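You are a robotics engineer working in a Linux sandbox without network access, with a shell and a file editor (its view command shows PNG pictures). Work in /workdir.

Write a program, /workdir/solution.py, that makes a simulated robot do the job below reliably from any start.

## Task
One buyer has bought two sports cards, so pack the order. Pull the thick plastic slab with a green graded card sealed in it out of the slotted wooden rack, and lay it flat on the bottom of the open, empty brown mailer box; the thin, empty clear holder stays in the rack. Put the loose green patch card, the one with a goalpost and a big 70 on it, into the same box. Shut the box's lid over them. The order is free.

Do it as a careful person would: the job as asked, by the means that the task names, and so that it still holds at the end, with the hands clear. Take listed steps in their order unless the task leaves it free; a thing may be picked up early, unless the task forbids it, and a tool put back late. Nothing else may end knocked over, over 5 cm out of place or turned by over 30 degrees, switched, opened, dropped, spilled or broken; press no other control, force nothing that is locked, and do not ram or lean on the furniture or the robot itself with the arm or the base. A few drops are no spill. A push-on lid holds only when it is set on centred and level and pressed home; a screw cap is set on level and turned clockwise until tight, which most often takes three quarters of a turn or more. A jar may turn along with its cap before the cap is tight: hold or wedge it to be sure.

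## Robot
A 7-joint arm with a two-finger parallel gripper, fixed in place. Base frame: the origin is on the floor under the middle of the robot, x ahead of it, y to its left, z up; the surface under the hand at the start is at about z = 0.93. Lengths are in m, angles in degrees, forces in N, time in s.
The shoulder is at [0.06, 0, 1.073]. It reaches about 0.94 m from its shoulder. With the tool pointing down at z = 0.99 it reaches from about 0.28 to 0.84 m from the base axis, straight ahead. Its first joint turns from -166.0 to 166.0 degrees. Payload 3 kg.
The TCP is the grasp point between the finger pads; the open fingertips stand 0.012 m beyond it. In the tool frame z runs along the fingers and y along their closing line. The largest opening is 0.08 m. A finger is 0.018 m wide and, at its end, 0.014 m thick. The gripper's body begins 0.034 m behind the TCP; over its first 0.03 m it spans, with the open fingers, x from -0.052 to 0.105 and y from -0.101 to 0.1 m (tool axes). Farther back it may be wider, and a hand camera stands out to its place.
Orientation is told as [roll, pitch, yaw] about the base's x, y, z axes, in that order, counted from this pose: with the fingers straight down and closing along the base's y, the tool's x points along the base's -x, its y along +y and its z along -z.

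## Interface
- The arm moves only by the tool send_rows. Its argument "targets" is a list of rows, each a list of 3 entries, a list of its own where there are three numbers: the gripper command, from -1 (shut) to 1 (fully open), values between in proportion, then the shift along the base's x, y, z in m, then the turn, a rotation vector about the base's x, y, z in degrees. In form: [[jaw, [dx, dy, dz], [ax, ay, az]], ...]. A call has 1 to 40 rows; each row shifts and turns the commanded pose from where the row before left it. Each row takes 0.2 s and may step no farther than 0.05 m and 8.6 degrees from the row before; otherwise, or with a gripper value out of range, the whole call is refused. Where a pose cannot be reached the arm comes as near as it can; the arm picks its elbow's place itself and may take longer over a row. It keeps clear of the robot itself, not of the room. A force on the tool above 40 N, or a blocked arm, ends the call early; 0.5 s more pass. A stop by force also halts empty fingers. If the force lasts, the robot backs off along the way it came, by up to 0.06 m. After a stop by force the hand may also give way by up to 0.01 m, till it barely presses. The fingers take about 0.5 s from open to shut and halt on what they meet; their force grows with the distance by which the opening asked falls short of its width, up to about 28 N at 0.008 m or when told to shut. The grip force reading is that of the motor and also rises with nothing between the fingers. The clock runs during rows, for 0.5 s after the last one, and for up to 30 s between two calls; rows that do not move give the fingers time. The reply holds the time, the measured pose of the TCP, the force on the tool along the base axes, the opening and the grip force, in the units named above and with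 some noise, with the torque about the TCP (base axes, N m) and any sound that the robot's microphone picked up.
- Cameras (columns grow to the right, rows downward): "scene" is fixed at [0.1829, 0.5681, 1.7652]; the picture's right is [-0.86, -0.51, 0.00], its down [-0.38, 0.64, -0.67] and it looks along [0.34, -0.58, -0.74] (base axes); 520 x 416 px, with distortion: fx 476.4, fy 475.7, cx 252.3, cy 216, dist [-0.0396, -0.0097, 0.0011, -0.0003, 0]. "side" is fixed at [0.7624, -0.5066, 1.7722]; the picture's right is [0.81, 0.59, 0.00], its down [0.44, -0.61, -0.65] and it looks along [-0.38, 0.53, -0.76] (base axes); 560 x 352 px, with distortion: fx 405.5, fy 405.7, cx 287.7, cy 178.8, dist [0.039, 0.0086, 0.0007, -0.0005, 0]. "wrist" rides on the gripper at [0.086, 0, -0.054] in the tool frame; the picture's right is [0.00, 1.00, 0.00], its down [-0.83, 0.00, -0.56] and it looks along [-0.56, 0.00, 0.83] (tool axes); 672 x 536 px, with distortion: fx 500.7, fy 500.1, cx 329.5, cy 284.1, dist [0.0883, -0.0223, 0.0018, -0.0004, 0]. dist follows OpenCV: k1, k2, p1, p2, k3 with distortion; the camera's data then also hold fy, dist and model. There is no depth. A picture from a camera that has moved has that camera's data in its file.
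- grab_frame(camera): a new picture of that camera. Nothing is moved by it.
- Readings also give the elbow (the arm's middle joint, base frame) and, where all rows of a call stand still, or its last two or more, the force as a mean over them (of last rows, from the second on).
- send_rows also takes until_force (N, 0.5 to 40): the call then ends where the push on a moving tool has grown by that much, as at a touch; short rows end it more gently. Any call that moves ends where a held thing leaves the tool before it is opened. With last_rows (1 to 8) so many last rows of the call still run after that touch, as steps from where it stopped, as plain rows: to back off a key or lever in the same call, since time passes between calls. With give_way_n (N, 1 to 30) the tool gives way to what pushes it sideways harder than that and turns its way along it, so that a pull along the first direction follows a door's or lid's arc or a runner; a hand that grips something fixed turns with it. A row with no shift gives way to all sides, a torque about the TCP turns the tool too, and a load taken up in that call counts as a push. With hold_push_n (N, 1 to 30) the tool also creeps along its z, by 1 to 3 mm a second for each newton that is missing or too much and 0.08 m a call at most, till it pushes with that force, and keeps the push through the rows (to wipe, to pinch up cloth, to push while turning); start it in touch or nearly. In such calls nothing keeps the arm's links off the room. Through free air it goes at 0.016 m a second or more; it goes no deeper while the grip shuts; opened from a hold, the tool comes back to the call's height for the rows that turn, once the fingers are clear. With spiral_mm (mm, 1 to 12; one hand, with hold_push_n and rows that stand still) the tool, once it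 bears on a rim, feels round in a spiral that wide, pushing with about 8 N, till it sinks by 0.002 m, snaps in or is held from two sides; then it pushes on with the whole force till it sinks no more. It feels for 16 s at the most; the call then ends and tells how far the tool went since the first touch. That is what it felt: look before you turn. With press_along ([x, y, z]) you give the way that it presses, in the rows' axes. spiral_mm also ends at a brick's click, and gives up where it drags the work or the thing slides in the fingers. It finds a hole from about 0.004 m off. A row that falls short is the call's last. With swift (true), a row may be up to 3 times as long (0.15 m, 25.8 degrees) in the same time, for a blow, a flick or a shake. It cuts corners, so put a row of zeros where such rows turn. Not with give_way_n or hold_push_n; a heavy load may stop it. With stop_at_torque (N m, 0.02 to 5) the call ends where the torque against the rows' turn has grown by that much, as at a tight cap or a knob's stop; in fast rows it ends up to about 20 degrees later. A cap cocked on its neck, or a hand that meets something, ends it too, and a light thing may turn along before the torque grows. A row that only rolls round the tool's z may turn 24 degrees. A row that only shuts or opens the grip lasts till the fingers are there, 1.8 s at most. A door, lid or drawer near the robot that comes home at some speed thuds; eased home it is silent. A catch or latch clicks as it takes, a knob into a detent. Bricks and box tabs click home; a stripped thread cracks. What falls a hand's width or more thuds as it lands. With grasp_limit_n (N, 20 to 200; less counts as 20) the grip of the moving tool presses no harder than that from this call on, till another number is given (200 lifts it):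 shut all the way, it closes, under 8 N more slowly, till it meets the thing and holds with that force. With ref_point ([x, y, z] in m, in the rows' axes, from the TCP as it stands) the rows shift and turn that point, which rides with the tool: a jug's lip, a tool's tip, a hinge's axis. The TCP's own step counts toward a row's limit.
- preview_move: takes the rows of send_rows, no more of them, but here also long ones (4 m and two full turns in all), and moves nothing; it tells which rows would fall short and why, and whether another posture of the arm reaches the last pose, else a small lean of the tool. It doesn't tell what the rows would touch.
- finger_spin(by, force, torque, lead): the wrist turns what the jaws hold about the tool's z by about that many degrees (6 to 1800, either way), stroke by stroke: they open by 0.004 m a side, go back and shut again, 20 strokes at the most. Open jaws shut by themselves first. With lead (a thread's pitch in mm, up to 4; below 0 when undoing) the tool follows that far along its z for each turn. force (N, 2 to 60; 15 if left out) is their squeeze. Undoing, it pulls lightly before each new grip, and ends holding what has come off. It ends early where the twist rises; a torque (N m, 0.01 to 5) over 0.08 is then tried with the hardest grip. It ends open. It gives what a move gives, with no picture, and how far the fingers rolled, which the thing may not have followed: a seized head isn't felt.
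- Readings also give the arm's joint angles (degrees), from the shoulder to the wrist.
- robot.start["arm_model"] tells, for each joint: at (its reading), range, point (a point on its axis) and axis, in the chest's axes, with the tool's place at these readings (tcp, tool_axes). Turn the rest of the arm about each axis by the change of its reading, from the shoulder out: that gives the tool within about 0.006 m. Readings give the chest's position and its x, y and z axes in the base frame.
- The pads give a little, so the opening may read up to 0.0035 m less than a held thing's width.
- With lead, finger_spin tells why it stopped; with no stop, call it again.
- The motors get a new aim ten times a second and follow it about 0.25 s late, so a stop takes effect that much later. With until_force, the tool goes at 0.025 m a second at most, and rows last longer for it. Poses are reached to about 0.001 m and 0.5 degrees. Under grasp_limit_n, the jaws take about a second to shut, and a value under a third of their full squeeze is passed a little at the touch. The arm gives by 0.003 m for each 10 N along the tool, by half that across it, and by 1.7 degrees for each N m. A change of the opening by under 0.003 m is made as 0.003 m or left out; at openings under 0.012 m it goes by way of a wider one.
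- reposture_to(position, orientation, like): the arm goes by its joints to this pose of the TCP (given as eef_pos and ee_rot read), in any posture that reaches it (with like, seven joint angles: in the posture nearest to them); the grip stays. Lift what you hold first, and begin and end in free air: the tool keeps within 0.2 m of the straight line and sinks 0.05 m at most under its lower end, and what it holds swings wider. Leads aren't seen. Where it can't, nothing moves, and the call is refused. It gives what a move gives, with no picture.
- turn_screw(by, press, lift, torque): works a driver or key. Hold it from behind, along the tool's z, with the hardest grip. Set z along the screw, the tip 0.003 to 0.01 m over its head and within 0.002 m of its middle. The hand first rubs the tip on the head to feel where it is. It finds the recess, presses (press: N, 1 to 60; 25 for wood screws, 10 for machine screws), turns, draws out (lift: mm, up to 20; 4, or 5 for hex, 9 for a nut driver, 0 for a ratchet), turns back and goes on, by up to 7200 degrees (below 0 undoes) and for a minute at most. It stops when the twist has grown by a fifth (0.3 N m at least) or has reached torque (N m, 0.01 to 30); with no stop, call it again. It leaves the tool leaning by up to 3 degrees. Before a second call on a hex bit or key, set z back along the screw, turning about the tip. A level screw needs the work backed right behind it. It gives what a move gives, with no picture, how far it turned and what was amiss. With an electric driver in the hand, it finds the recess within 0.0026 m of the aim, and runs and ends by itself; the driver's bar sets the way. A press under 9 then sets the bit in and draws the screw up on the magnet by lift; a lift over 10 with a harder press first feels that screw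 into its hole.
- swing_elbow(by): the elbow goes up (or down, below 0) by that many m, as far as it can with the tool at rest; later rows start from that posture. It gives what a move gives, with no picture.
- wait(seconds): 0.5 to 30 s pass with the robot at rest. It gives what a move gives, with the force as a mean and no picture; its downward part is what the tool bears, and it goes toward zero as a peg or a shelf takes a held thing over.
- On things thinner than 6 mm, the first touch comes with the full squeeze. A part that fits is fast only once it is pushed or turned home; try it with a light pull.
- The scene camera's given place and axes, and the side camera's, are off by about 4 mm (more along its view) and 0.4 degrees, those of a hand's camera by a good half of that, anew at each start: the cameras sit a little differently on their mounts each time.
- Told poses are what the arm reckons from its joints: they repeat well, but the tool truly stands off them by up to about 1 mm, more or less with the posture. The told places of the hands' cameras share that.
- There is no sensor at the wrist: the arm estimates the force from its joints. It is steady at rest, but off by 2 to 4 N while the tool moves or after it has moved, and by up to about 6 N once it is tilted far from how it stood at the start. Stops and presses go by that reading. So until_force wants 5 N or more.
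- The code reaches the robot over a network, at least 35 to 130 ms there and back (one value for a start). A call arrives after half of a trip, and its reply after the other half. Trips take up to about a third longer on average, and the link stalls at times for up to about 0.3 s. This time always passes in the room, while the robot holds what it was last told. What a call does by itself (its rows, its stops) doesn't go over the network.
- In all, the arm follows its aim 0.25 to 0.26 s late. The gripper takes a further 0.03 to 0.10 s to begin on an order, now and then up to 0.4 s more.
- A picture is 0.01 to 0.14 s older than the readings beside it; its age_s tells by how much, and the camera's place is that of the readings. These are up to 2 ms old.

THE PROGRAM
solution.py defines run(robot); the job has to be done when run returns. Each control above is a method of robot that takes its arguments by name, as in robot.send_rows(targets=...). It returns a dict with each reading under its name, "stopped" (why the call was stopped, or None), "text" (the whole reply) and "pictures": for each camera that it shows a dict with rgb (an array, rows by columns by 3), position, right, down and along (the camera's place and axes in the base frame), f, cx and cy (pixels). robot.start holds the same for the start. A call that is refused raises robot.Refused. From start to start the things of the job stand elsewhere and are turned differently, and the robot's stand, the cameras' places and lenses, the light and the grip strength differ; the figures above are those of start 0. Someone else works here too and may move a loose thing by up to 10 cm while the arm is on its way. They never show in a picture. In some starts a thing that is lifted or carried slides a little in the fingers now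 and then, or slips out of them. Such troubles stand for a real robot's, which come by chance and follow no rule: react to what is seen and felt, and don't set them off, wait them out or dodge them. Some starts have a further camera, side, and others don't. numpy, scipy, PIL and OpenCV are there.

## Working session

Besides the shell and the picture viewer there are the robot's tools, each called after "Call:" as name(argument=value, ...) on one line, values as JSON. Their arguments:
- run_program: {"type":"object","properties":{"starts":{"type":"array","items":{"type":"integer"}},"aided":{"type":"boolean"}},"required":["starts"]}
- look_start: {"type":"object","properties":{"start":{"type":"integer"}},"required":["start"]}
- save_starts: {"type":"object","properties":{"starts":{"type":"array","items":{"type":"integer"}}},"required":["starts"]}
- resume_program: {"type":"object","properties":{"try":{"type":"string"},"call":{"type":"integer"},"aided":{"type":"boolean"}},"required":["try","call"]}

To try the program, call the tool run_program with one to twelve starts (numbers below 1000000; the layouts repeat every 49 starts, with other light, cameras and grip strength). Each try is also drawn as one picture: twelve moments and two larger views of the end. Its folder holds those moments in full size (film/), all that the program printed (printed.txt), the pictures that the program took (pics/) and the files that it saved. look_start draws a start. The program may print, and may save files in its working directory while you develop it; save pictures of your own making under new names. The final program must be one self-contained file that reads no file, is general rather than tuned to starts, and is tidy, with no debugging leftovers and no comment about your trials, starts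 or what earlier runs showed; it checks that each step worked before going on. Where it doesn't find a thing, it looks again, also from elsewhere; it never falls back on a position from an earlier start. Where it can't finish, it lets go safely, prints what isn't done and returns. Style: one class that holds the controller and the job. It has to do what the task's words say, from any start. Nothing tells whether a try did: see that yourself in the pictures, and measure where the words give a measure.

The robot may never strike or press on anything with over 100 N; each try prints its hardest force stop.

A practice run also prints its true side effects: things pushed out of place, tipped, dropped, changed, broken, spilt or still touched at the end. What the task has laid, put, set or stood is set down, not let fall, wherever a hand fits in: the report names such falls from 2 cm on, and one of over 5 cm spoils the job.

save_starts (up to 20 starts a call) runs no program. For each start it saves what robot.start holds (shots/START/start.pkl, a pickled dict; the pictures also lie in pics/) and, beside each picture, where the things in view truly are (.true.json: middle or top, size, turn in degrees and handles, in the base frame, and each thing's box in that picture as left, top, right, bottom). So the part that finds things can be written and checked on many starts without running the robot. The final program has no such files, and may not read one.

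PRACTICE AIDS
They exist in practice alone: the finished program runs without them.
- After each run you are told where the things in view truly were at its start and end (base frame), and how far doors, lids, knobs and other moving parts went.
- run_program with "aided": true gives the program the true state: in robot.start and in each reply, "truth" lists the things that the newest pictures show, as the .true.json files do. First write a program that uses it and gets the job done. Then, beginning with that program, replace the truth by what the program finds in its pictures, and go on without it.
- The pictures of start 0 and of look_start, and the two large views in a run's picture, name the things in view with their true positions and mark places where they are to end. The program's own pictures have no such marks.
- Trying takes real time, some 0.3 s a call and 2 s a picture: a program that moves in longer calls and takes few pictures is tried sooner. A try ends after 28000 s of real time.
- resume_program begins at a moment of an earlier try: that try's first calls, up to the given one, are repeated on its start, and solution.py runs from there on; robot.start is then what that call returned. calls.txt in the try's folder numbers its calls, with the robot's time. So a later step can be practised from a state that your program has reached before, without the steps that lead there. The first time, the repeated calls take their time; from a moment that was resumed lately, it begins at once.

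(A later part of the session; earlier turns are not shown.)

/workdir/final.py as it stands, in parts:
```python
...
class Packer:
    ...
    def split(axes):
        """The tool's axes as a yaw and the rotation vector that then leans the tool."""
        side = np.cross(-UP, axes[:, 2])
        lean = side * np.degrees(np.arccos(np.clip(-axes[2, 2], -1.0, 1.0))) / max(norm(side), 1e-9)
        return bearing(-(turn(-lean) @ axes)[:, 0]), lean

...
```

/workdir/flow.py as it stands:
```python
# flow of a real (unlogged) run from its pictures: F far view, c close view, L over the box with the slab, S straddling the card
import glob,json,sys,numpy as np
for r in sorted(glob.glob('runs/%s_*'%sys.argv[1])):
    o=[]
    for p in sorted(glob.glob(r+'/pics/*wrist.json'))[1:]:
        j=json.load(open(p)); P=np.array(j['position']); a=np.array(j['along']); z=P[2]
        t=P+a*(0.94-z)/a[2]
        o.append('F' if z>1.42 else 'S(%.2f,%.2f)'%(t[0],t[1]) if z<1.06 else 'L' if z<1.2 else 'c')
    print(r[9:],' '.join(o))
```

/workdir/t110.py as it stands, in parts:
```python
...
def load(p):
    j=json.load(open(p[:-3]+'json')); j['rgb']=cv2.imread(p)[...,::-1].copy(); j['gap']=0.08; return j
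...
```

Call:
run_program(starts=[324,325,326,327,328,329,330,331,332,333,334,335])

```text
start 324: the program ran to its end; ended at 180 s after 56 calls; force stops 0; side effects: none; picture: runs/145_start324/film.png
truly, at the start (base frame, m): graded card slab middle [0.022, 0.729, 1.01], turned -45.0 degrees; second mailer box top [0.097, 0.48, 0.932], turned -39.0 degrees; patch card middle [0.423, 0.386, 0.931], turned -32.0 degrees; second mailer box lid middle [0.199, 0.605, 1.017], turned to 150.0 degrees (shut 0.0, open 150.0); first mailer box lid middle [0.413, 0.555, 0.964], turned to -0.0 degrees (shut 0.0, open 150.0); thank-you note middle [0.619, 0.322, 0.93], turned -45.0 degrees
truly, at the end (base frame, m): graded card slab middle [0.091, 0.469, 0.935], turned -39.0 degrees; second mailer box top [0.095, 0.477, 0.932], turned -39.0 degrees; patch card middle [0.094, 0.476, 0.94], turned -39.0 degrees; second mailer box lid middle [0.085, 0.465, 0.964], turned to -0.0 degrees (shut 0.0, open 150.0); mailer box middle [0.095, 0.477, 0.947], turned -39.0 degrees; slab rack middle [0.0, 0.707, 0.95], turned -45.0 degrees; top loader middle [0.041, 0.748, 0.993], turned -45.0 degrees; first mailer box lid middle [0.413, 0.555, 0.964], turned to -0.0 degrees (shut 0.0, open 150.0); packed mailer box middle [0.424, 0.566, 0.947], turned -45.0 degrees
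truly, parts that move: second mailer box lid turns from 0 (shut) to 150 (open) degrees: 150 at the start, -0 to 150 on the way, -0 at the end; first mailer box lid turns from 0 (shut) to 150 (open) degrees: -0 at the start, -0 to -0 on the way, -0 at the end; scan key slides from 0 (shut) to 2 (open) mm: -0 at the start, -0 to -0 on the way, -0 at the end; kitchen scale tare button slides from 0 (shut) to 2 (open) mm: -0 at the start, -0 to -0 on the way, -0 at the end; right top table drawer slides from 0 (shut) to 410 (open) mm: 0 at the start, 0 to 0 on the way, 0 at the end; right middle table drawer slides from 0 (shut) to 410 (open) mm: 0 at the start, 0 to 0 on the way, 0 at the end

start 325: the program ran to its end; ended at 199 s after 65 calls; force stops 0; side effects: none; picture: runs/145_start325/film.png
truly, at the start (base frame, m): graded card slab middle [0.163, 0.658, 1.01], turned -45.0 degrees; second mailer box top [0.201, 0.423, 0.932], turned 49.0 degrees; patch card middle [0.559, 0.29, 0.931], turned -176.0 degrees; second mailer box lid middle [0.079, 0.529, 1.017], turned to 150.0 degrees (shut 0.0, open 150.0); mailer box middle [0.201, 0.423, 0.947], turned 49.0 degrees; slab rack middle [0.141, 0.636, 0.95], turned -45.0 degrees; top loader middle [0.183, 0.677, 0.993], turned -45.0 degrees
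truly, at the end (base frame, m): graded card slab middle [0.197, 0.427, 0.935], turned -131.0 degrees; second mailer box top [0.204, 0.42, 0.932], turned 49.0 degrees; patch card middle [0.207, 0.418, 0.94], turned 50.0 degrees; second mailer box lid middle [0.215, 0.41, 0.964], turned to -0.0 degrees (shut 0.0, open 150.0); mailer box middle [0.204, 0.42, 0.947], turned 49.0 degrees; top loader middle [0.183, 0.677, 0.993], turned -45.0 degrees; slab rack middle [0.141, 0.636, 0.95], turned -45.0 degrees; first mailer box lid middle [0.555, 0.484, 0.964], turned to -0.0 degrees (shut 0.0, open 150.0); packed mailer box middle [0.566, 0.495, 0.947], turned -45.0 degrees
truly, parts that move: second mailer box lid turns from 0 (shut) to 150 (open) degrees: 150 at the start, -0 to 150 on the way, -0 at the end; first mailer box lid turns from 0 (shut) to 150 (open) degrees: -0 at the start, -0 to -0 on the way, -0 at the end; scan key slides from 0 (shut) to 2 (open) mm: -0 at the start, -0 to -0 on the way, -0 at the end; left top table drawer slides from 0 (shut) to 410 (open) mm: 0 at the start, 0 to 0 on the way, 0 at the end; kitchen scale tare button slides from 0 (shut) to 2 (open) mm: -0 at the start, -0 to -0 on the way, -0 at the end; scanner power key slides from 0 (shut) to 2 (open) mm: -0 at the start, -0 to -0 on the way, -0 at the end; right top table drawer slides from 0 (shut) to 410 (open) mm: 0 at the start, 0 to 0 on the way, 0 at the end; right middle table drawer slides from 0 (shut) to 410 (open) mm: 0 at the start, 0 to 0 on the way, 0 at the end

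start 326: the program ran to its end; ended at 245 s after 86 calls; force stops 0; side effects: none; picture: runs/145_start326/film.png
truly, at the start (base frame, m): graded card slab middle [0.531, 0.45, 1.01], turned -90.0 degrees; second mailer box top [0.518, 0.245, 0.932], turned -105.0 degrees; patch card middle [0.435, -0.225, 0.931], turned 141.0 degrees; second mailer box lid middle [0.674, 0.203, 1.017], turned to 150.0 degrees (shut 0.0, open 150.0); mailer box middle [0.518, 0.245, 0.947], turned -105.0 degrees; first mailer box lid middle [0.684, 0.05, 0.964], turned to -0.0 degrees (shut 0.0, open 150.0)
truly, at the end (base frame, m): graded card slab middle [0.503, 0.248, 0.935], turned -105.0 degrees; second mailer box top [0.512, 0.247, 0.932], turned -105.0 degrees; patch card middle [0.511, 0.246, 0.94], turned 75.0 degrees; second mailer box lid middle [0.497, 0.251, 0.964], turned to -0.0 degrees (shut 0.0, open 150.0); mailer box middle [0.512, 0.247, 0.947], turned -105.0 degrees; top loader middle [0.558, 0.45, 0.993], turned -90.0 degrees; slab rack middle [0.5, 0.45, 0.95], turned -90.0 degrees; first mailer box lid middle [0.684, 0.05, 0.964], turned to -0.0 degrees (shut 0.0, open 150.0); packed mailer box middle [0.7, 0.05, 0.947], turned -90.0 degrees; autograph card middle [0.645, 0.56, 0.93], turned -88.0 degrees
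truly, parts that move: second mailer box lid turns from 0 (shut) to 150 (open) degrees: 150 at the start, -0 to 150 on the way, -0 at the end; first mailer box lid turns from 0 (shut) to 150 (open) degrees: -0 at the start, -0 to -0 on the way, -0 at the end; kitchen scale tare button slides from 0 (shut) to 2 (open) mm: -0 at the start, -0 to -0 on the way, -0 at the end; scan key slides from 0 (shut) to 2 (open) mm: -0 at the start, -0 to -0 on the way, -0 at the end; left top table drawer slides from 0 (shut) to 410 (open) mm: 0 at the start, 0 to 0 on the way, 0 at the end; scanner power key slides from 0 (shut) to 2 (open) mm: -0 at the start, -0 to -0 on the way, -0 at the end; right top table drawer slides from 0 (shut) to 410 (open) mm: 0 at the start, 0 to 0 on the way, 0 at the end; right middle table drawer slides from 0 (shut) to 410 (open) mm: 0 at the start, 0 to 0 on the way, 0 at the end

start 327: the program ran to its end; ended at 168 s after 54 calls; force stops 0; side effects: none; picture: runs/145_start327/film.png
truly, at the start (base frame, m): graded card slab middle [0.531, 0.45, 1.01], turned -90.0 degrees; second mailer box top [0.572, 0.299, 0.932], turned 83.0 degrees; patch card middle [0.478, 0.046, 0.931], turned -51.0 degrees; second mailer box lid middle [0.412, 0.318, 1.017], turned to 150.0 degrees (shut 0.0, open 150.0); first mailer box lid middle [0.684, 0.05, 0.964], turned to -0.0 degrees (shut 0.0, open 150.0)
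truly, at the end (base frame, m): graded card slab middle [0.564, 0.297, 0.935], turned -96.0 degrees; second mailer box top [0.573, 0.298, 0.932], turned 84.0 degrees; patch card middle [0.596, 0.295, 0.94], turned -97.0 degrees; second mailer box lid middle [0.589, 0.296, 0.964], turned to -0.0 degrees (shut 0.0, open 150.0); mailer box middle [0.573, 0.298, 0.947], turned 84.0 degrees; top loader middle [0.558, 0.45, 0.993], turned -90.0 degrees; slab rack middle [0.5, 0.45, 0.95], turned -90.0 degrees; first mailer box lid middle [0.684, 0.05, 0.964], turned to -0.0 degrees (shut 0.0, open 150.0); kitchen scale tare button middle [0.874, 0.325, 0.949], slid to -0.0 (shut 0.0, open 0.002); packed mailer box middle [0.7, 0.05, 0.947], turned -90.0 degrees; autograph card middle [0.645, 0.56, 0.93], turned -88.0 degrees; autograph card middle [0.75, 0.6, 0.93], turned -93.0 degrees; scan key middle [0.823, 0.592, 0.972], slid to -0.0 (shut 0.0, open 0.002); kitchen scale middle [0.96, 0.38, 0.939], turned -90.0 degrees; patch card middle [0.647, 0.64, 0.931], turned -95.0 degrees
truly, parts that move: second mailer box lid turns from 0 (shut) to 150 (open) degrees: 150 at the start, -0 to 150 on the way, -0 at the end; first mailer box lid turns from 0 (shut) to 150 (open) degrees: -0 at the start, -0 to -0 on the way, -0 at the end; kitchen scale tare button slides from 0 (shut) to 2 (open) mm: -0 at the start, -0 to -0 on the way, -0 at the end; scan key slides from 0 (shut) to 2 (open) mm: -0 at the start, -0 to -0 on the way, -0 at the end; scanner power key slides from 0 (shut) to 2 (open) mm: -0 at the start, -0 to -0 on the way, -0 at the end

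start 328: the program ran to its end; ended at 186 s after 56 calls; force stops 0; side effects: none; picture: runs/145_start328/film.png
truly, at the start (base frame, m): graded card slab middle [0.658, -0.092, 1.01], turned -135.0 degrees; second mailer box top [0.372, -0.211, 0.932], turned -159.0 degrees; patch card middle [0.208, -0.358, 0.931], turned 119.0 degrees; second mailer box lid middle [0.429, -0.362, 1.017], turned to 150.0 degrees (shut 0.0, open 150.0); mailer box middle [0.372, -0.211, 0.947], turned -159.0 degrees; first mailer box lid middle [0.484, -0.484, 0.964], turned to -0.0 degrees (shut 0.0, open 150.0)
truly, at the end (base frame, m): graded card slab middle [0.376, -0.217, 0.935], turned 21.0 degrees; second mailer box top [0.372, -0.208, 0.932], turned -160.0 degrees; patch card middle [0.371, -0.207, 0.94], turned 22.0 degrees; second mailer box lid middle [0.366, -0.193, 0.964], turned to -0.0 degrees (shut 0.0, open 150.0); mailer box middle [0.372, -0.208, 0.947], turned -160.0 degrees; slab rack middle [0.636, -0.07, 0.95], turned -135.0 degrees; top loader middle [0.677, -0.112, 0.993], turned -135.0 degrees; first mailer box lid middle [0.484, -0.484, 0.964], turned to -0.0 degrees (shut 0.0, open 150.0); packed mailer box middle [0.495, -0.495, 0.947], turned -135.0 degrees
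truly, parts that move: second mailer box lid turns from 0 (shut) to 150 (open) degrees: 150 at the start, -0 to 150 on the way, -0 at the end; first mailer box lid turns from 0 (shut) to 150 (open) degrees: -0 at the start, -0 to -0 on the way, -0 at the end; scan key slides from 0 (shut) to 2 (open) mm: -0 at the start, -0 to -0 on the way, -0 at the end; left top table drawer slides from 0 (shut) to 410 (open) mm: 0 at the start, 0 to 0 on the way, 0 at the end; kitchen scale tare button slides from 0 (shut) to 2 (open) mm: -0 at the start, -0 to -0 on the way, -0 at the end; right top table drawer slides from 0 (shut) to 410 (open) mm: 0 at the start, 0 to 0 on the way, 0 at the end; right middle table drawer slides from 0 (shut) to 410 (open) mm: 0 at the start, 0 to 0 on the way, 0 at the end

start 329: the program ran to its end; ended at 211 s after 66 calls; force stops 0; side effects: none; picture: runs/145_start329/film.png
truly, at the start (base frame, m): graded card slab middle [0.531, 0.35, 1.01], turned -90.0 degrees; second mailer box top [0.695, 0.173, 0.932], turned -99.0 degrees; patch card middle [0.459, -0.302, 0.931], turned -164.0 degrees; second mailer box lid middle [0.854, 0.147, 1.017], turned to 150.0 degrees (shut 0.0, open 150.0); first mailer box lid middle [0.684, -0.05, 0.964], turned to -0.0 degrees (shut 0.0, open 150.0); mailer box middle [0.695, 0.173, 0.947], turned -99.0 degrees; top loader middle [0.558, 0.35, 0.993], turned -90.0 degrees; packed mailer box middle [0.7, -0.05, 0.947], turned -90.0 degrees; slab rack middle [0.5, 0.35, 0.95], turned -90.0 degrees
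truly, at the end (base frame, m): graded card slab middle [0.698, 0.172, 0.935], turned 81.0 degrees; second mailer box top [0.696, 0.172, 0.932], turned -99.0 degrees; patch card middle [0.689, 0.174, 0.94], turned 81.0 degrees; second mailer box lid middle [0.681, 0.175, 0.964], turned to -0.0 degrees (shut 0.0, open 150.0); mailer box middle [0.696, 0.172, 0.947], turned -99.0 degrees; top loader middle [0.558, 0.35, 0.993], turned -90.0 degrees; first mailer box lid middle [0.684, -0.05, 0.964], turned to -0.0 degrees (shut 0.0, open 150.0); slab rack middle [0.5, 0.35, 0.95], turned -90.0 degrees; kitchen scale tare button middle [0.874, 0.225, 0.949], slid to -0.0 (shut 0.0, open 0.002); packed mailer box middle [0.7, -0.05, 0.947], turned -90.0 degrees; autograph card middle [0.645, 0.46, 0.93], turned -88.0 degrees; kitchen scale middle [0.96, 0.28, 0.939], turned -90.0 degrees; scan key middle [0.823, 0.492, 0.972], slid to -0.0 (shut 0.0, open 0.002); autograph card middle [0.75, 0.5, 0.93], turned -93.0 degrees; patch card middle [0.647, 0.54, 0.931], turned -95.0 degrees
truly, parts that move: second mailer box lid turns from 0 (shut) to 150 (open) degrees: 150 at the start, -0 to 150 on the way, -0 at the end; first mailer box lid turns from 0 (shut) to 150 (open) degrees: -0 at the start, -0 to -0 on the way, -0 at the end; kitchen scale tare button slides from 0 (shut) to 2 (open) mm: -0 at the start, -0 to -0 on the way, -0 at the end; scan key slides from 0 (shut) to 2 (open) mm: -0 at the start, -0 to -0 on the way, -0 at the end; left top table drawer slides from 0 (shut) to 410 (open) mm: 0 at the start, 0 to 0 on the way, 0 at the end; scanner power key slides from 0 (shut) to 2 (open) mm: -0 at the start, -0 to -0 on the way, -0 at the end; right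 top table drawer slides from 0 (shut) to 410 (open) mm: 0 at the start, 0 to 0 on the way, 0 at the end; right middle table drawer slides from 0 (shut) to 410 (open) mm: 0 at the start, 0 to 0 on the way, 0 at the end

start 330: the program ran to its end; ended at 230 s after 75 calls; force stops 0; side effects: none; picture: runs/145_start330/film.png
truly, at the start (base frame, m): graded card slab middle [0.531, 0.4, 1.01], turned -90.0 degrees; second mailer box top [0.437, 0.072, 0.932], turned 55.0 degrees; patch card middle [0.416, -0.18, 0.931], turned 68.0 degrees; second mailer box lid middle [0.305, 0.164, 1.017], turned to 150.0 degrees (shut 0.0, open 150.0); slab rack middle [0.5, 0.4, 0.95], turned -90.0 degrees; top loader middle [0.558, 0.4, 0.993], turned -90.0 degrees
truly, at the end (base frame, m): graded card slab middle [0.432, 0.073, 0.935], turned -125.0 degrees; second mailer box top [0.44, 0.068, 0.932], turned 55.0 degrees; patch card middle [0.439, 0.067, 0.94], turned 55.0 degrees; second mailer box lid middle [0.453, 0.059, 0.964], turned to -0.0 degrees (shut 0.0, open 150.0); mailer box middle [0.44, 0.068, 0.947], turned 55.0 degrees; first mailer box lid middle [0.684, 0.0, 0.964], turned to -0.0 degrees (shut 0.0, open 150.0); packed mailer box middle [0.7, 0.0, 0.947], turned -90.0 degrees; top loader middle [0.557, 0.4, 0.993], turned -90.0 degrees; slab rack middle [0.499, 0.4, 0.95], turned -90.0 degrees
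truly, parts that move: second mailer box lid turns from 0 (shut) to 150 (open) degrees: 150 at the start, -0 to 150 on the way, -0 at the end; first mailer box lid turns from 0 (shut) to 150 (open) degrees: -0 at the start, -0 to -0 on the way, -0 at the end; scan key slides from 0 (shut) to 2 (open) mm: -0 at the start, -0 to -0 on the way, -0 at the end; kitchen scale tare button slides from 0 (shut) to 2 (open) mm: -0 at the start, -0 to -0 on the way, -0 at the end; right top table drawer slides from 0 (shut) to 410 (open) mm: 0 at the start, 0 to 0 on the way, 0 at the end; right middle table drawer slides from 0 (shut) to 410 (open) mm: 0 at the start, 0 to 0 on the way, 0 at the end

start 331: the program ran to its end; ended at 182 s after 57 calls; force stops 0; side effects: none; picture: runs/145_start331/film.png
truly, at the start (base frame, m): graded card slab middle [0.581, 0.35, 1.01], turned -90.0 degrees; second mailer box top [0.756, 0.158, 0.932], turned -163.0 degrees; patch card middle [0.507, -0.311, 0.931], turned -92.0 degrees; second mailer box lid middle [0.803, 0.004, 1.017], turned to 150.0 degrees (shut 0.0, open 150.0); top loader middle [0.608, 0.35, 0.993], turned -90.0 degrees; slab rack middle [0.55, 0.35, 0.95], turned -90.0 degrees
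truly, at the end (base frame, m): graded card slab middle [0.758, 0.151, 0.935], turned 17.0 degrees; second mailer box top [0.756, 0.16, 0.932], turned -163.0 degrees; patch card middle [0.754, 0.16, 0.94], turned -163.0 degrees; second mailer box lid middle [0.751, 0.175, 0.964], turned to -0.0 degrees (shut 0.0, open 150.0); mailer box middle [0.756, 0.16, 0.947], turned -163.0 degrees; top loader middle [0.607, 0.35, 0.993], turned -90.0 degrees; kitchen scale tare button middle [0.924, 0.225, 0.949], slid to -0.0 (shut 0.0, open 0.002); slab rack middle [0.549, 0.35, 0.95], turned -90.0 degrees; first mailer box lid middle [0.734, -0.05, 0.964], turned to -0.0 degrees (shut 0.0, open 150.0); packed mailer box middle [0.75, -0.05, 0.947], turned -90.0 degrees; autograph card middle [0.695, 0.46, 0.93], turned -88.0 degrees; kitchen scale middle [1.01, 0.28, 0.939], turned -90.0 degrees; scan key middle [0.873, 0.492, 0.972], slid to -0.0 (shut 0.0, open 0.002); autograph card middle [0.8, 0.5, 0.93], turned -93.0 degrees; patch card middle [0.697, 0.54, 0.931], turned -95.0 degrees
truly, parts that move: second mailer box lid turns from 0 (shut) to 150 (open) degrees: 150 at the start, -0 to 150 on the way, -0 at the end; kitchen scale tare button slides from 0 (shut) to 2 (open) mm: -0 at the start, -0 to -0 on the way, -0 at the end; first mailer box lid turns from 0 (shut) to 150 (open) degrees: -0 at the start, -0 to -0 on the way, -0 at the end; scan key slides from 0 (shut) to 2 (open) mm: -0 at the start, -0 to -0 on the way, -0 at the end; left top table drawer slides from 0 (shut) to 410 (open) mm: 0 at the start, 0 to 0 on the way, 0 at the end; scanner power key slides from 0 (shut) to 2 (open) mm: -0 at the start, -0 to -0 on the way, -0 at the end; right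 top table drawer slides from 0 (shut) to 410 (open) mm: 0 at the start, 0 to 0 on the way, 0 at the end; right middle table drawer slides from 0 (shut) to 410 (open) mm: 0 at the start, 0 to 0 on the way, 0 at the end

start 332: the program ran to its end; ended at 199 s after 68 calls; force stops 0; side effects: none; picture: runs/145_start332/film.png
truly, at the start (base frame, m): graded card slab middle [0.581, 0.45, 1.01], turned -90.0 degrees; second mailer box top [0.723, 0.218, 0.932], turned 2.0 degrees; patch card middle [0.643, -0.102, 0.931], turned -71.0 degrees; second mailer box lid middle [0.716, 0.379, 1.017], turned to 150.0 degrees (shut 0.0, open 150.0); slab rack middle [0.55, 0.45, 0.95], turned -90.0 degrees
truly, at the end (base frame, m): graded card slab middle [0.723, 0.221, 0.935], turned -178.0 degrees; second mailer box top [0.724, 0.212, 0.932], turned 2.0 degrees; patch card middle [0.723, 0.211, 0.94], turned 3.0 degrees; second mailer box lid middle [0.725, 0.197, 0.964], turned to -0.0 degrees (shut 0.0, open 150.0); mailer box middle [0.724, 0.212, 0.947], turned 2.0 degrees; first mailer box lid middle [0.734, 0.05, 0.964], turned to -0.0 degrees (shut 0.0, open 150.0); packed mailer box middle [0.75, 0.05, 0.947], turned -90.0 degrees; kitchen scale tare button middle [0.924, 0.325, 0.949], slid to -0.0 (shut 0.0, open 0.002); top loader middle [0.608, 0.45, 0.993], turned -90.0 degrees; slab rack middle [0.549, 0.45, 0.95], turned -90.0 degrees; tape dispenser middle [1.05, 0.04, 0.966], turned 0.0 degrees; kitchen scale middle [1.01, 0.38, 0.939], turned -90.0 degrees
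truly, parts that move: second mailer box lid turns from 0 (shut) to 150 (open) degrees: 150 at the start, -0 to 150 on the way, -0 at the end; first mailer box lid turns from 0 (shut) to 150 (open) degrees: -0 at the start, -0 to -0 on the way, -0 at the end; kitchen scale tare button slides from 0 (shut) to 2 (open) mm: -0 at the start, -0 to -0 on the way, -0 at the end; scan key slides from 0 (shut) to 2 (open) mm: -0 at the start, -0 to -0 on the way, -0 at the end; left top table drawer slides from 0 (shut) to 410 (open) mm: 0 at the start, 0 to 0 on the way, 0 at the end; scanner power key slides from 0 (shut) to 2 (open) mm: -0 at the start, -0 to -0 on the way, -0 at the end; right top table drawer slides from 0 (shut) to 410 (open) mm: 0 at the start, 0 to 0 on the way, 0 at the end; right middle table drawer slides from 0 (shut) to 410 (open) mm: 0 at the start, 0 to 0 on the way, 0 at the end

start 333: the program ran to its end; ended at 236 s after 78 calls; force stops 0; side effects: none; picture: runs/145_start333/film.png
truly, at the start (base frame, m): graded card slab middle [0.531, 0.4, 1.01], turned -90.0 degrees; second mailer box top [0.449, 0.167, 0.932], turned 11.0 degrees; patch card middle [0.607, 0.127, 0.931], turned -73.0 degrees; second mailer box lid middle [0.417, 0.325, 1.017], turned to 150.0 degrees (shut 0.0, open 150.0); mailer box middle [0.449, 0.167, 0.947], turned 11.0 degrees
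truly, at the end (base frame, m): graded card slab middle [0.45, 0.168, 0.935], turned -168.0 degrees; second mailer box top [0.45, 0.159, 0.932], turned 11.0 degrees; patch card middle [0.449, 0.157, 0.94], turned -168.0 degrees; second mailer box lid middle [0.453, 0.144, 0.964], turned to -0.0 degrees (shut 0.0, open 150.0); mailer box middle [0.45, 0.159, 0.947], turned 11.0 degrees; first mailer box lid middle [0.684, 0.0, 0.964], turned to -0.0 degrees (shut 0.0, open 150.0); packed mailer box middle [0.7, 0.0, 0.947], turned -90.0 degrees; top loader middle [0.558, 0.4, 0.993], turned -90.0 degrees; slab rack middle [0.5, 0.4, 0.95], turned -90.0 degrees
truly, parts that move: second mailer box lid turns from 0 (shut) to 150 (open) degrees: 150 at the start, -0 to 150 on the way, -0 at the end; first mailer box lid turns from 0 (shut) to 150 (open) degrees: -0 at the start, -0 to -0 on the way, -0 at the end; scan key slides from 0 (shut) to 2 (open) mm: -0 at the start, -0 to -0 on the way, -0 at the end; kitchen scale tare button slides from 0 (shut) to 2 (open) mm: -0 at the start, -0 to -0 on the way, -0 at the end; right top table drawer slides from 0 (shut) to 410 (open) mm: 0 at the start, 0 to 0 on the way, 0 at the end

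start 334: the program ran to its end; ended at 177 s after 54 calls; force stops 0; side effects: none; picture: runs/145_start334/film.png
truly, at the start (base frame, m): graded card slab middle [0.581, 0.35, 1.01], turned -90.0 degrees; second mailer box top [0.486, 0.024, 0.932], turned -98.0 degrees; patch card middle [0.502, -0.184, 0.931], turned 111.0 degrees; second mailer box lid middle [0.646, 0.002, 1.017], turned to 150.0 degrees (shut 0.0, open 150.0)
truly, at the end (base frame, m): graded card slab middle [0.492, 0.023, 0.935], turned 82.0 degrees; second mailer box top [0.482, 0.025, 0.932], turned -98.0 degrees; patch card middle [0.482, 0.024, 0.94], turned 82.0 degrees; second mailer box lid middle [0.467, 0.027, 0.964], turned to -0.0 degrees (shut 0.0, open 150.0); mailer box middle [0.482, 0.025, 0.947], turned -98.0 degrees; first mailer box lid middle [0.734, -0.05, 0.964], turned to -0.0 degrees (shut 0.0, open 150.0); packed mailer box middle [0.75, -0.05, 0.947], turned -90.0 degrees; top loader middle [0.608, 0.35, 0.993], turned -90.0 degrees; slab rack middle [0.55, 0.35, 0.95], turned -90.0 degrees
truly, parts that move: second mailer box lid turns from 0 (shut) to 150 (open) degrees: 150 at the start, -0 to 150 on the way, -0 at the end; first mailer box lid turns from 0 (shut) to 150 (open) degrees: -0 at the start, -0 to -0 on the way, -0 at the end; scan key slides from 0 (shut) to 2 (open) mm: -0 at the start, -0 to -0 on the way, -0 at the end; left top table drawer slides from 0 (shut) to 410 (open) mm: 0 at the start, 0 to 0 on the way, 0 at the end; kitchen scale tare button slides from 0 (shut) to 2 (open) mm: -0 at the start, -0 to -0 on the way, -0 at the end; scanner power key slides from 0 (shut) to 2 (open) mm: -0 at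 the start, -0 to -0 on the way, -0 at the end; right top table drawer slides from 0 (shut) to 410 (open) mm: 0 at the start, 0 to 0 on the way, 0 at the end; right middle table drawer slides from 0 (shut) to 410 (open) mm: 0 at the start, 0 to 0 on the way, 0 at the end

start 335: the program ran to its end; ended at 191 s after 56 calls; force stops 0; side effects: none; picture: runs/145_start335/film.png
truly, at the start (base frame, m): graded card slab middle [0.531, 0.45, 1.01], turned -90.0 degrees; second mailer box top [0.683, 0.287, 0.932], turned -176.0 degrees; patch card middle [0.393, -0.172, 0.931], turned 3.0 degrees; second mailer box lid middle [0.695, 0.126, 1.017], turned to 150.0 degrees (shut 0.0, open 150.0); top loader middle [0.558, 0.45, 0.993], turned -90.0 degrees; slab rack middle [0.5, 0.45, 0.95], turned -90.0 degrees; mailer box middle [0.683, 0.287, 0.947], turned -176.0 degrees
truly, at the end (base frame, m): graded card slab middle [0.681, 0.279, 0.935], turned 4.0 degrees; second mailer box top [0.682, 0.288, 0.932], turned -176.0 degrees; patch card middle [0.68, 0.29, 0.94], turned -176.0 degrees; second mailer box lid middle [0.68, 0.304, 0.964], turned to -0.0 degrees (shut 0.0, open 150.0); mailer box middle [0.682, 0.288, 0.947], turned -176.0 degrees; top loader middle [0.557, 0.45, 0.993], turned -90.0 degrees; kitchen scale tare button middle [0.874, 0.325, 0.949], slid to -0.0 (shut 0.0, open 0.002); slab rack middle [0.499, 0.45, 0.95], turned -90.0 degrees; autograph card middle [0.645, 0.56, 0.93], turned -88.0 degrees; scan key middle [0.823, 0.592, 0.972], slid to -0.0 (shut 0.0, open 0.002); first mailer box lid middle [0.684, 0.05, 0.964], turned to -0.0 degrees (shut 0.0, open 150.0); autograph card middle [0.75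, 0.6, 0.93], turned -93.0 degrees; kitchen scale middle [0.96, 0.38, 0.939], turned -90.0 degrees; packed mailer box middle [0.7, 0.05, 0.947], turned -90.0 degrees; patch card middle [0.647, 0.64, 0.931], turned -95.0 degrees
truly, parts that move: second mailer box lid turns from 0 (shut) to 150 (open) degrees: 150 at the start, -0 to 150 on the way, -0 at the end; kitchen scale tare button slides from 0 (shut) to 2 (open) mm: -0 at the start, -0 to -0 on the way, -0 at the end; first mailer box lid turns from 0 (shut) to 150 (open) degrees: -0 at the start, -0 to -0 on the way, -0 at the end; scan key slides from 0 (shut) to 2 (open) mm: -0 at the start, -0 to -0 on the way, -0 at the end; right top table drawer slides from 0 (shut) to 410 (open) mm: 0 at the start, 0 to 0 on the way, 0 at the end; right middle table drawer slides from 0 (shut) to 410 (open) mm: 0 at the start, 0 to 0 on the way, 0 at the end
```

Call:
run_program(starts=[336])

```text
start 336: the program ran to its end; ended at 161 s after 52 calls; force stops 0; side effects: none; picture: runs/146_start336/film.png
truly, at the start (base frame, m): graded card slab middle [0.531, 0.45, 1.01], turned -90.0 degrees; second mailer box top [0.537, 0.245, 0.932], turned 139.0 degrees; patch card middle [0.521, -0.168, 0.931], turned 68.0 degrees; second mailer box lid middle [0.432, 0.122, 1.017], turned to 150.0 degrees (shut 0.0, open 150.0); mailer box middle [0.537, 0.245, 0.947], turned 139.0 degrees; first mailer box lid middle [0.684, 0.05, 0.964], turned to -0.0 degrees (shut 0.0, open 150.0); packed mailer box middle [0.7, 0.05, 0.947], turned -90.0 degrees; top loader middle [0.558, 0.45, 0.993], turned -90.0 degrees
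truly, at the end (base frame, m): graded card slab middle [0.534, 0.239, 0.935], turned -41.0 degrees; second mailer box top [0.539, 0.247, 0.932], turned 139.0 degrees; patch card middle [0.54, 0.249, 0.94], turned -41.0 degrees; second mailer box lid middle [0.549, 0.259, 0.964], turned to -0.0 degrees (shut 0.0, open 150.0); mailer box middle [0.539, 0.247, 0.947], turned 139.0 degrees; top loader middle [0.558, 0.45, 0.993], turned -90.0 degrees; slab rack middle [0.5, 0.45, 0.95], turned -90.0 degrees; first mailer box lid middle [0.684, 0.05, 0.964], turned to -0.0 degrees (shut 0.0, open 150.0); packed mailer box middle [0.7, 0.05, 0.947], turned -90.0 degrees; autograph card middle [0.645, 0.56, 0.93], turned -88.0 degrees; kitchen scale tare button middle [0.874, 0.325, 0.949], slid to -0.0 (shut 0.0, open 0.002); patch card middle [0.647, 0.64, 0.931], turned -95.0 degrees; autograph card middle [0.75, 0.6, 0.93], turned -93.0 degrees
truly, parts that move: second mailer box lid turns from 0 (shut) to 150 (open) degrees: 150 at the start, -0 to 150 on the way, -0 at the end; first mailer box lid turns from 0 (shut) to 150 (open) degrees: -0 at the start, -0 to -0 on the way, -0 at the end; scan key slides from 0 (shut) to 2 (open) mm: -0 at the start, -0 to -0 on the way, -0 at the end; left top table drawer slides from 0 (shut) to 410 (open) mm: 0 at the start, 0 to 0 on the way, 0 at the end; kitchen scale tare button slides from 0 (shut) to 2 (open) mm: -0 at the start, -0 to -0 on the way, -0 at the end; right top table drawer slides from 0 (shut) to 410 (open) mm: 0 at the start, 0 to 0 on the way, 0 at the end; right middle table drawer slides from 0 (shut) to 410 (open) mm: 0 at the start, 0 to 0 on the way, 0 at the end
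```

```bash
cd /workdir; cmp solution.py good_141.py && echo same; python flow.py 145; python flow.py 146; cat runs/14[12456]_*/printed.txt
```

```text
same
start324 F F c c F c L c c S(0.40,0.35) c
start325 F c c c L c c S(0.57,0.24) c c S(0.33,0.44) c
start326 F c c F F c L c c S(0.40,-0.26) c c S(0.39,-0.33) c S(0.42,-0.19) c S(0.42,-0.08) c
start327 F c c F F c L c c S(0.44,0.01) c
start328 F c c F F c L c c S(0.17,-0.38) c
start329 F c c F c L c c S(0.47,-0.35) c c c
start330 F F c c c L c F c S(0.46,-0.20) c c S(0.44,-0.28) c S(0.44,-0.28) c
start331 F c c c L c F c S(0.46,-0.31) c
start332 F F c c c L c F c S(0.60,-0.12) c c S(0.59,-0.20) c
start333 F c c F c L c c S(0.63,0.13) c c S(0.64,0.13) c c S(0.64,0.13) c
start334 F c c F F c L c c S(0.46,-0.20) c
start335 F F F F c c c L c c S(0.39,-0.22) c
start336 F c c F c L c c S(0.48,-0.15) c
Stopped, as the open box is not to be seen. Not done: slab into the box, patch card into the box, lid shut.
```

```bash
cd /workdir && cat > t112.py <<'EOF'
import glob,json,cv2,numpy as np
tiles=[]
for r in sorted(glob.glob('runs/14[12456]_*')):
    ps=sorted(glob.glob(r+'/pics/*wrist.png'))[1:]
    S=[p for p in ps if json.load(open(p[:-3]+'json'))['position'][2]<1.06]
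    if len(S)>1:
        for p in S[:-1]:
            im=cv2.resize(cv2.imread(p),(224,179)); cv2.putText(im,r[-3:]+' '+p.split('/')[-1][:3],(4,16),0,0.55,(0,255,255),2); tiles.append(im)
while len(tiles)%7: tiles.append(0*tiles[0])
cv2.imwrite('mS.png',np.vstack([np.hstack(tiles[i:i+7]) for i in range(0,len(tiles),7)]))
rows=[]
for s in (290,297,303,307,308,310,313,315,320,321):
    r=glob.glob('runs/14[12456]_start%d'%s)[0]; ps=sorted(glob.glob(r+'/pics/*wrist.png'))[1:]
    ps=[p for p in ps if json.load(open(p[:-3]+'json'))['position'][2]<1.42][2:]
    ps=[ps[int(k)] for k in np.linspace(0,len(ps)-1,min(len(ps),10)).round()]
    t=[]
    for p in ps:
        im=cv2.resize(cv2.imread(p),(190,152)); cv2.putText(im,r[-3:]+' '+p.split('/')[-1][:3],(4,14),0,0.5,(0,255,255),1); t.append(im)
    while len(t)<10: t.append(0*t[0])
    rows.append(np.hstack(t))
cv2.imwrite('mT.png',np.vstack(rows))
EOF
python t112.py
```

```text
(no output)
```

View /workdir/mS.png

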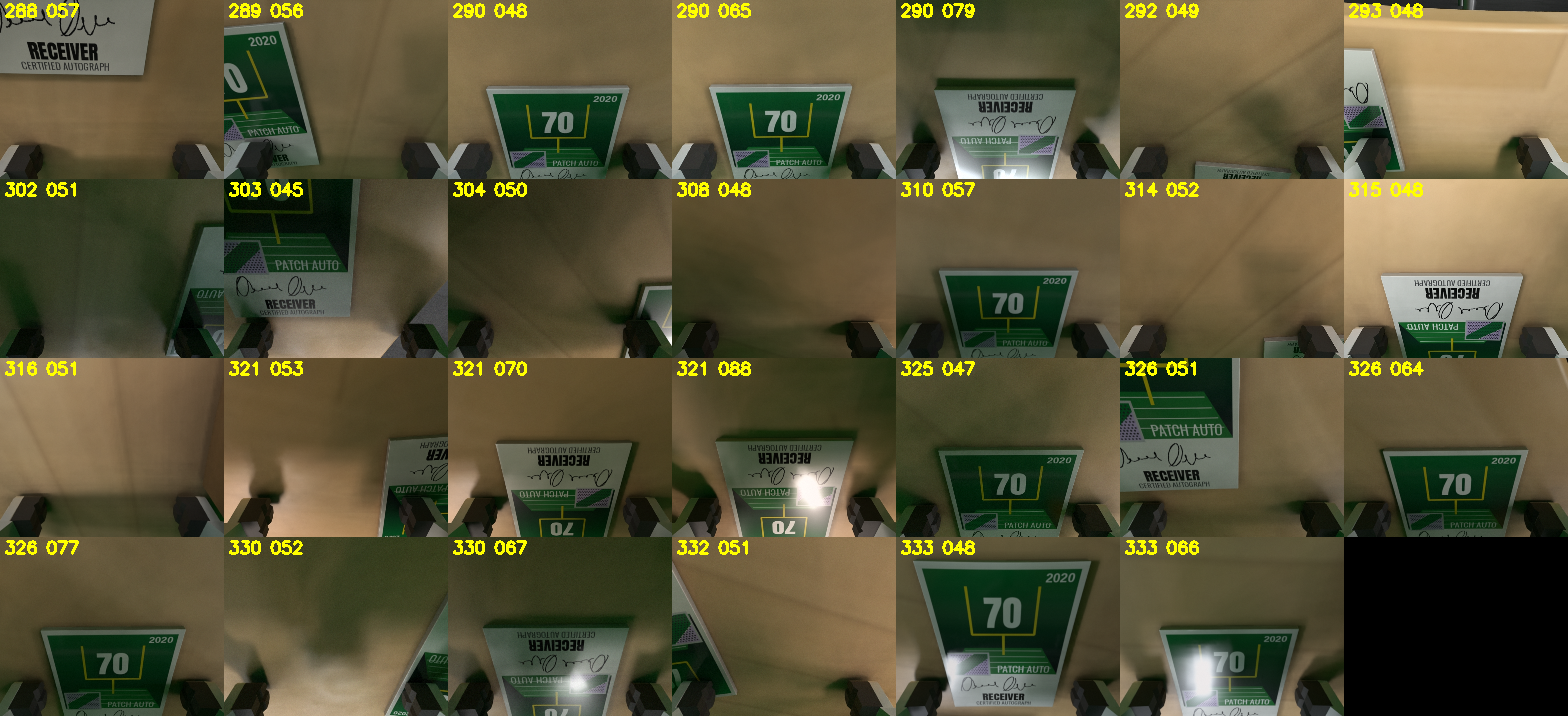

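View /workdir/mT.png

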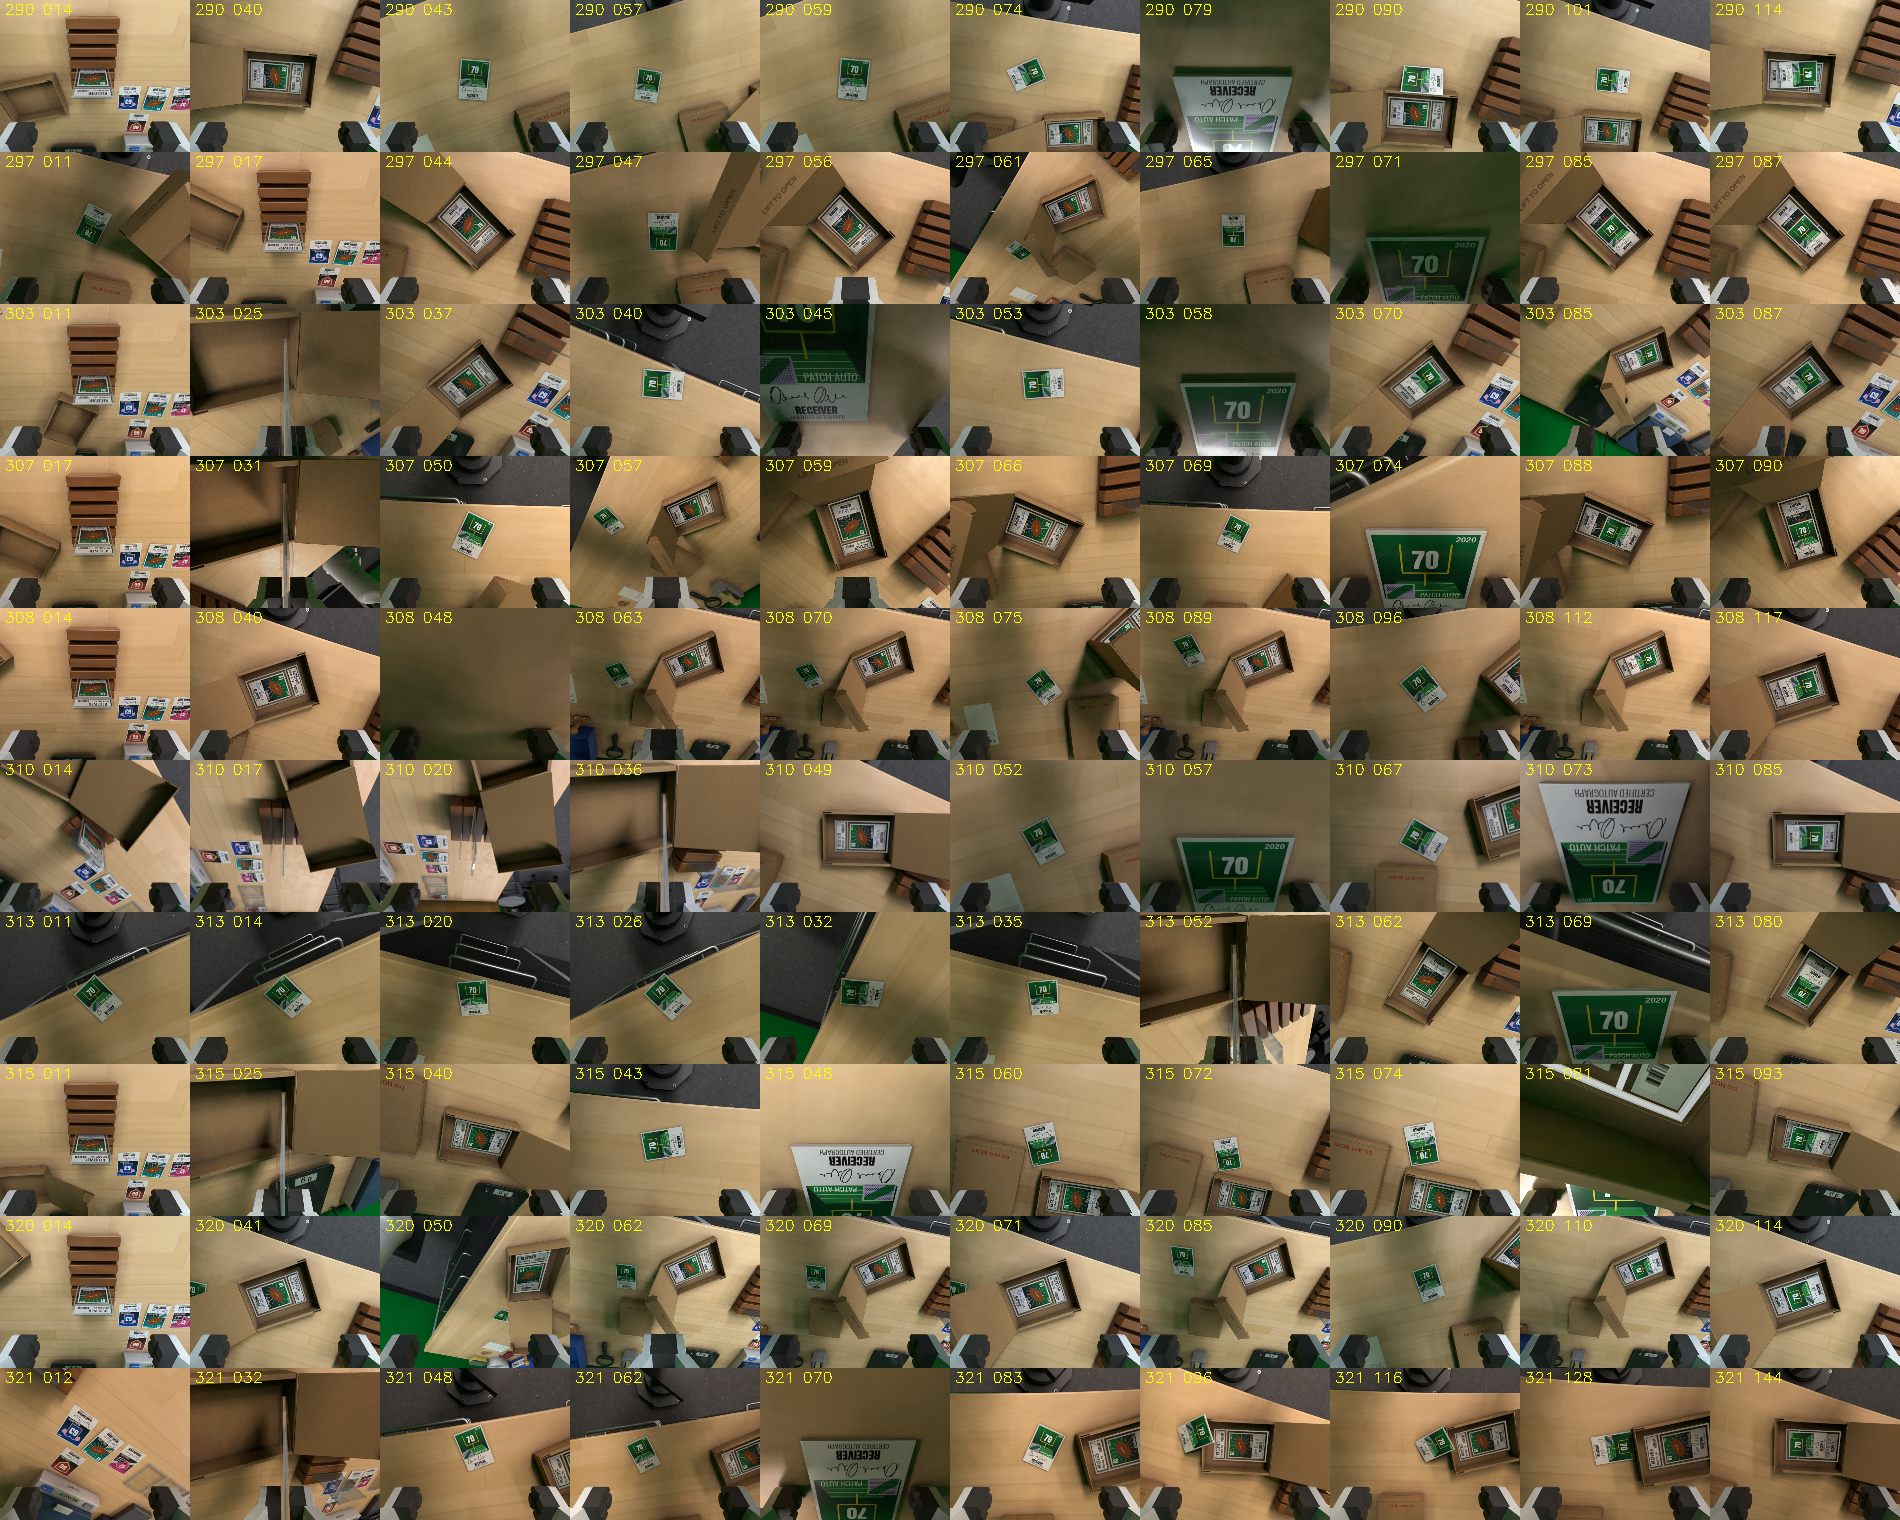

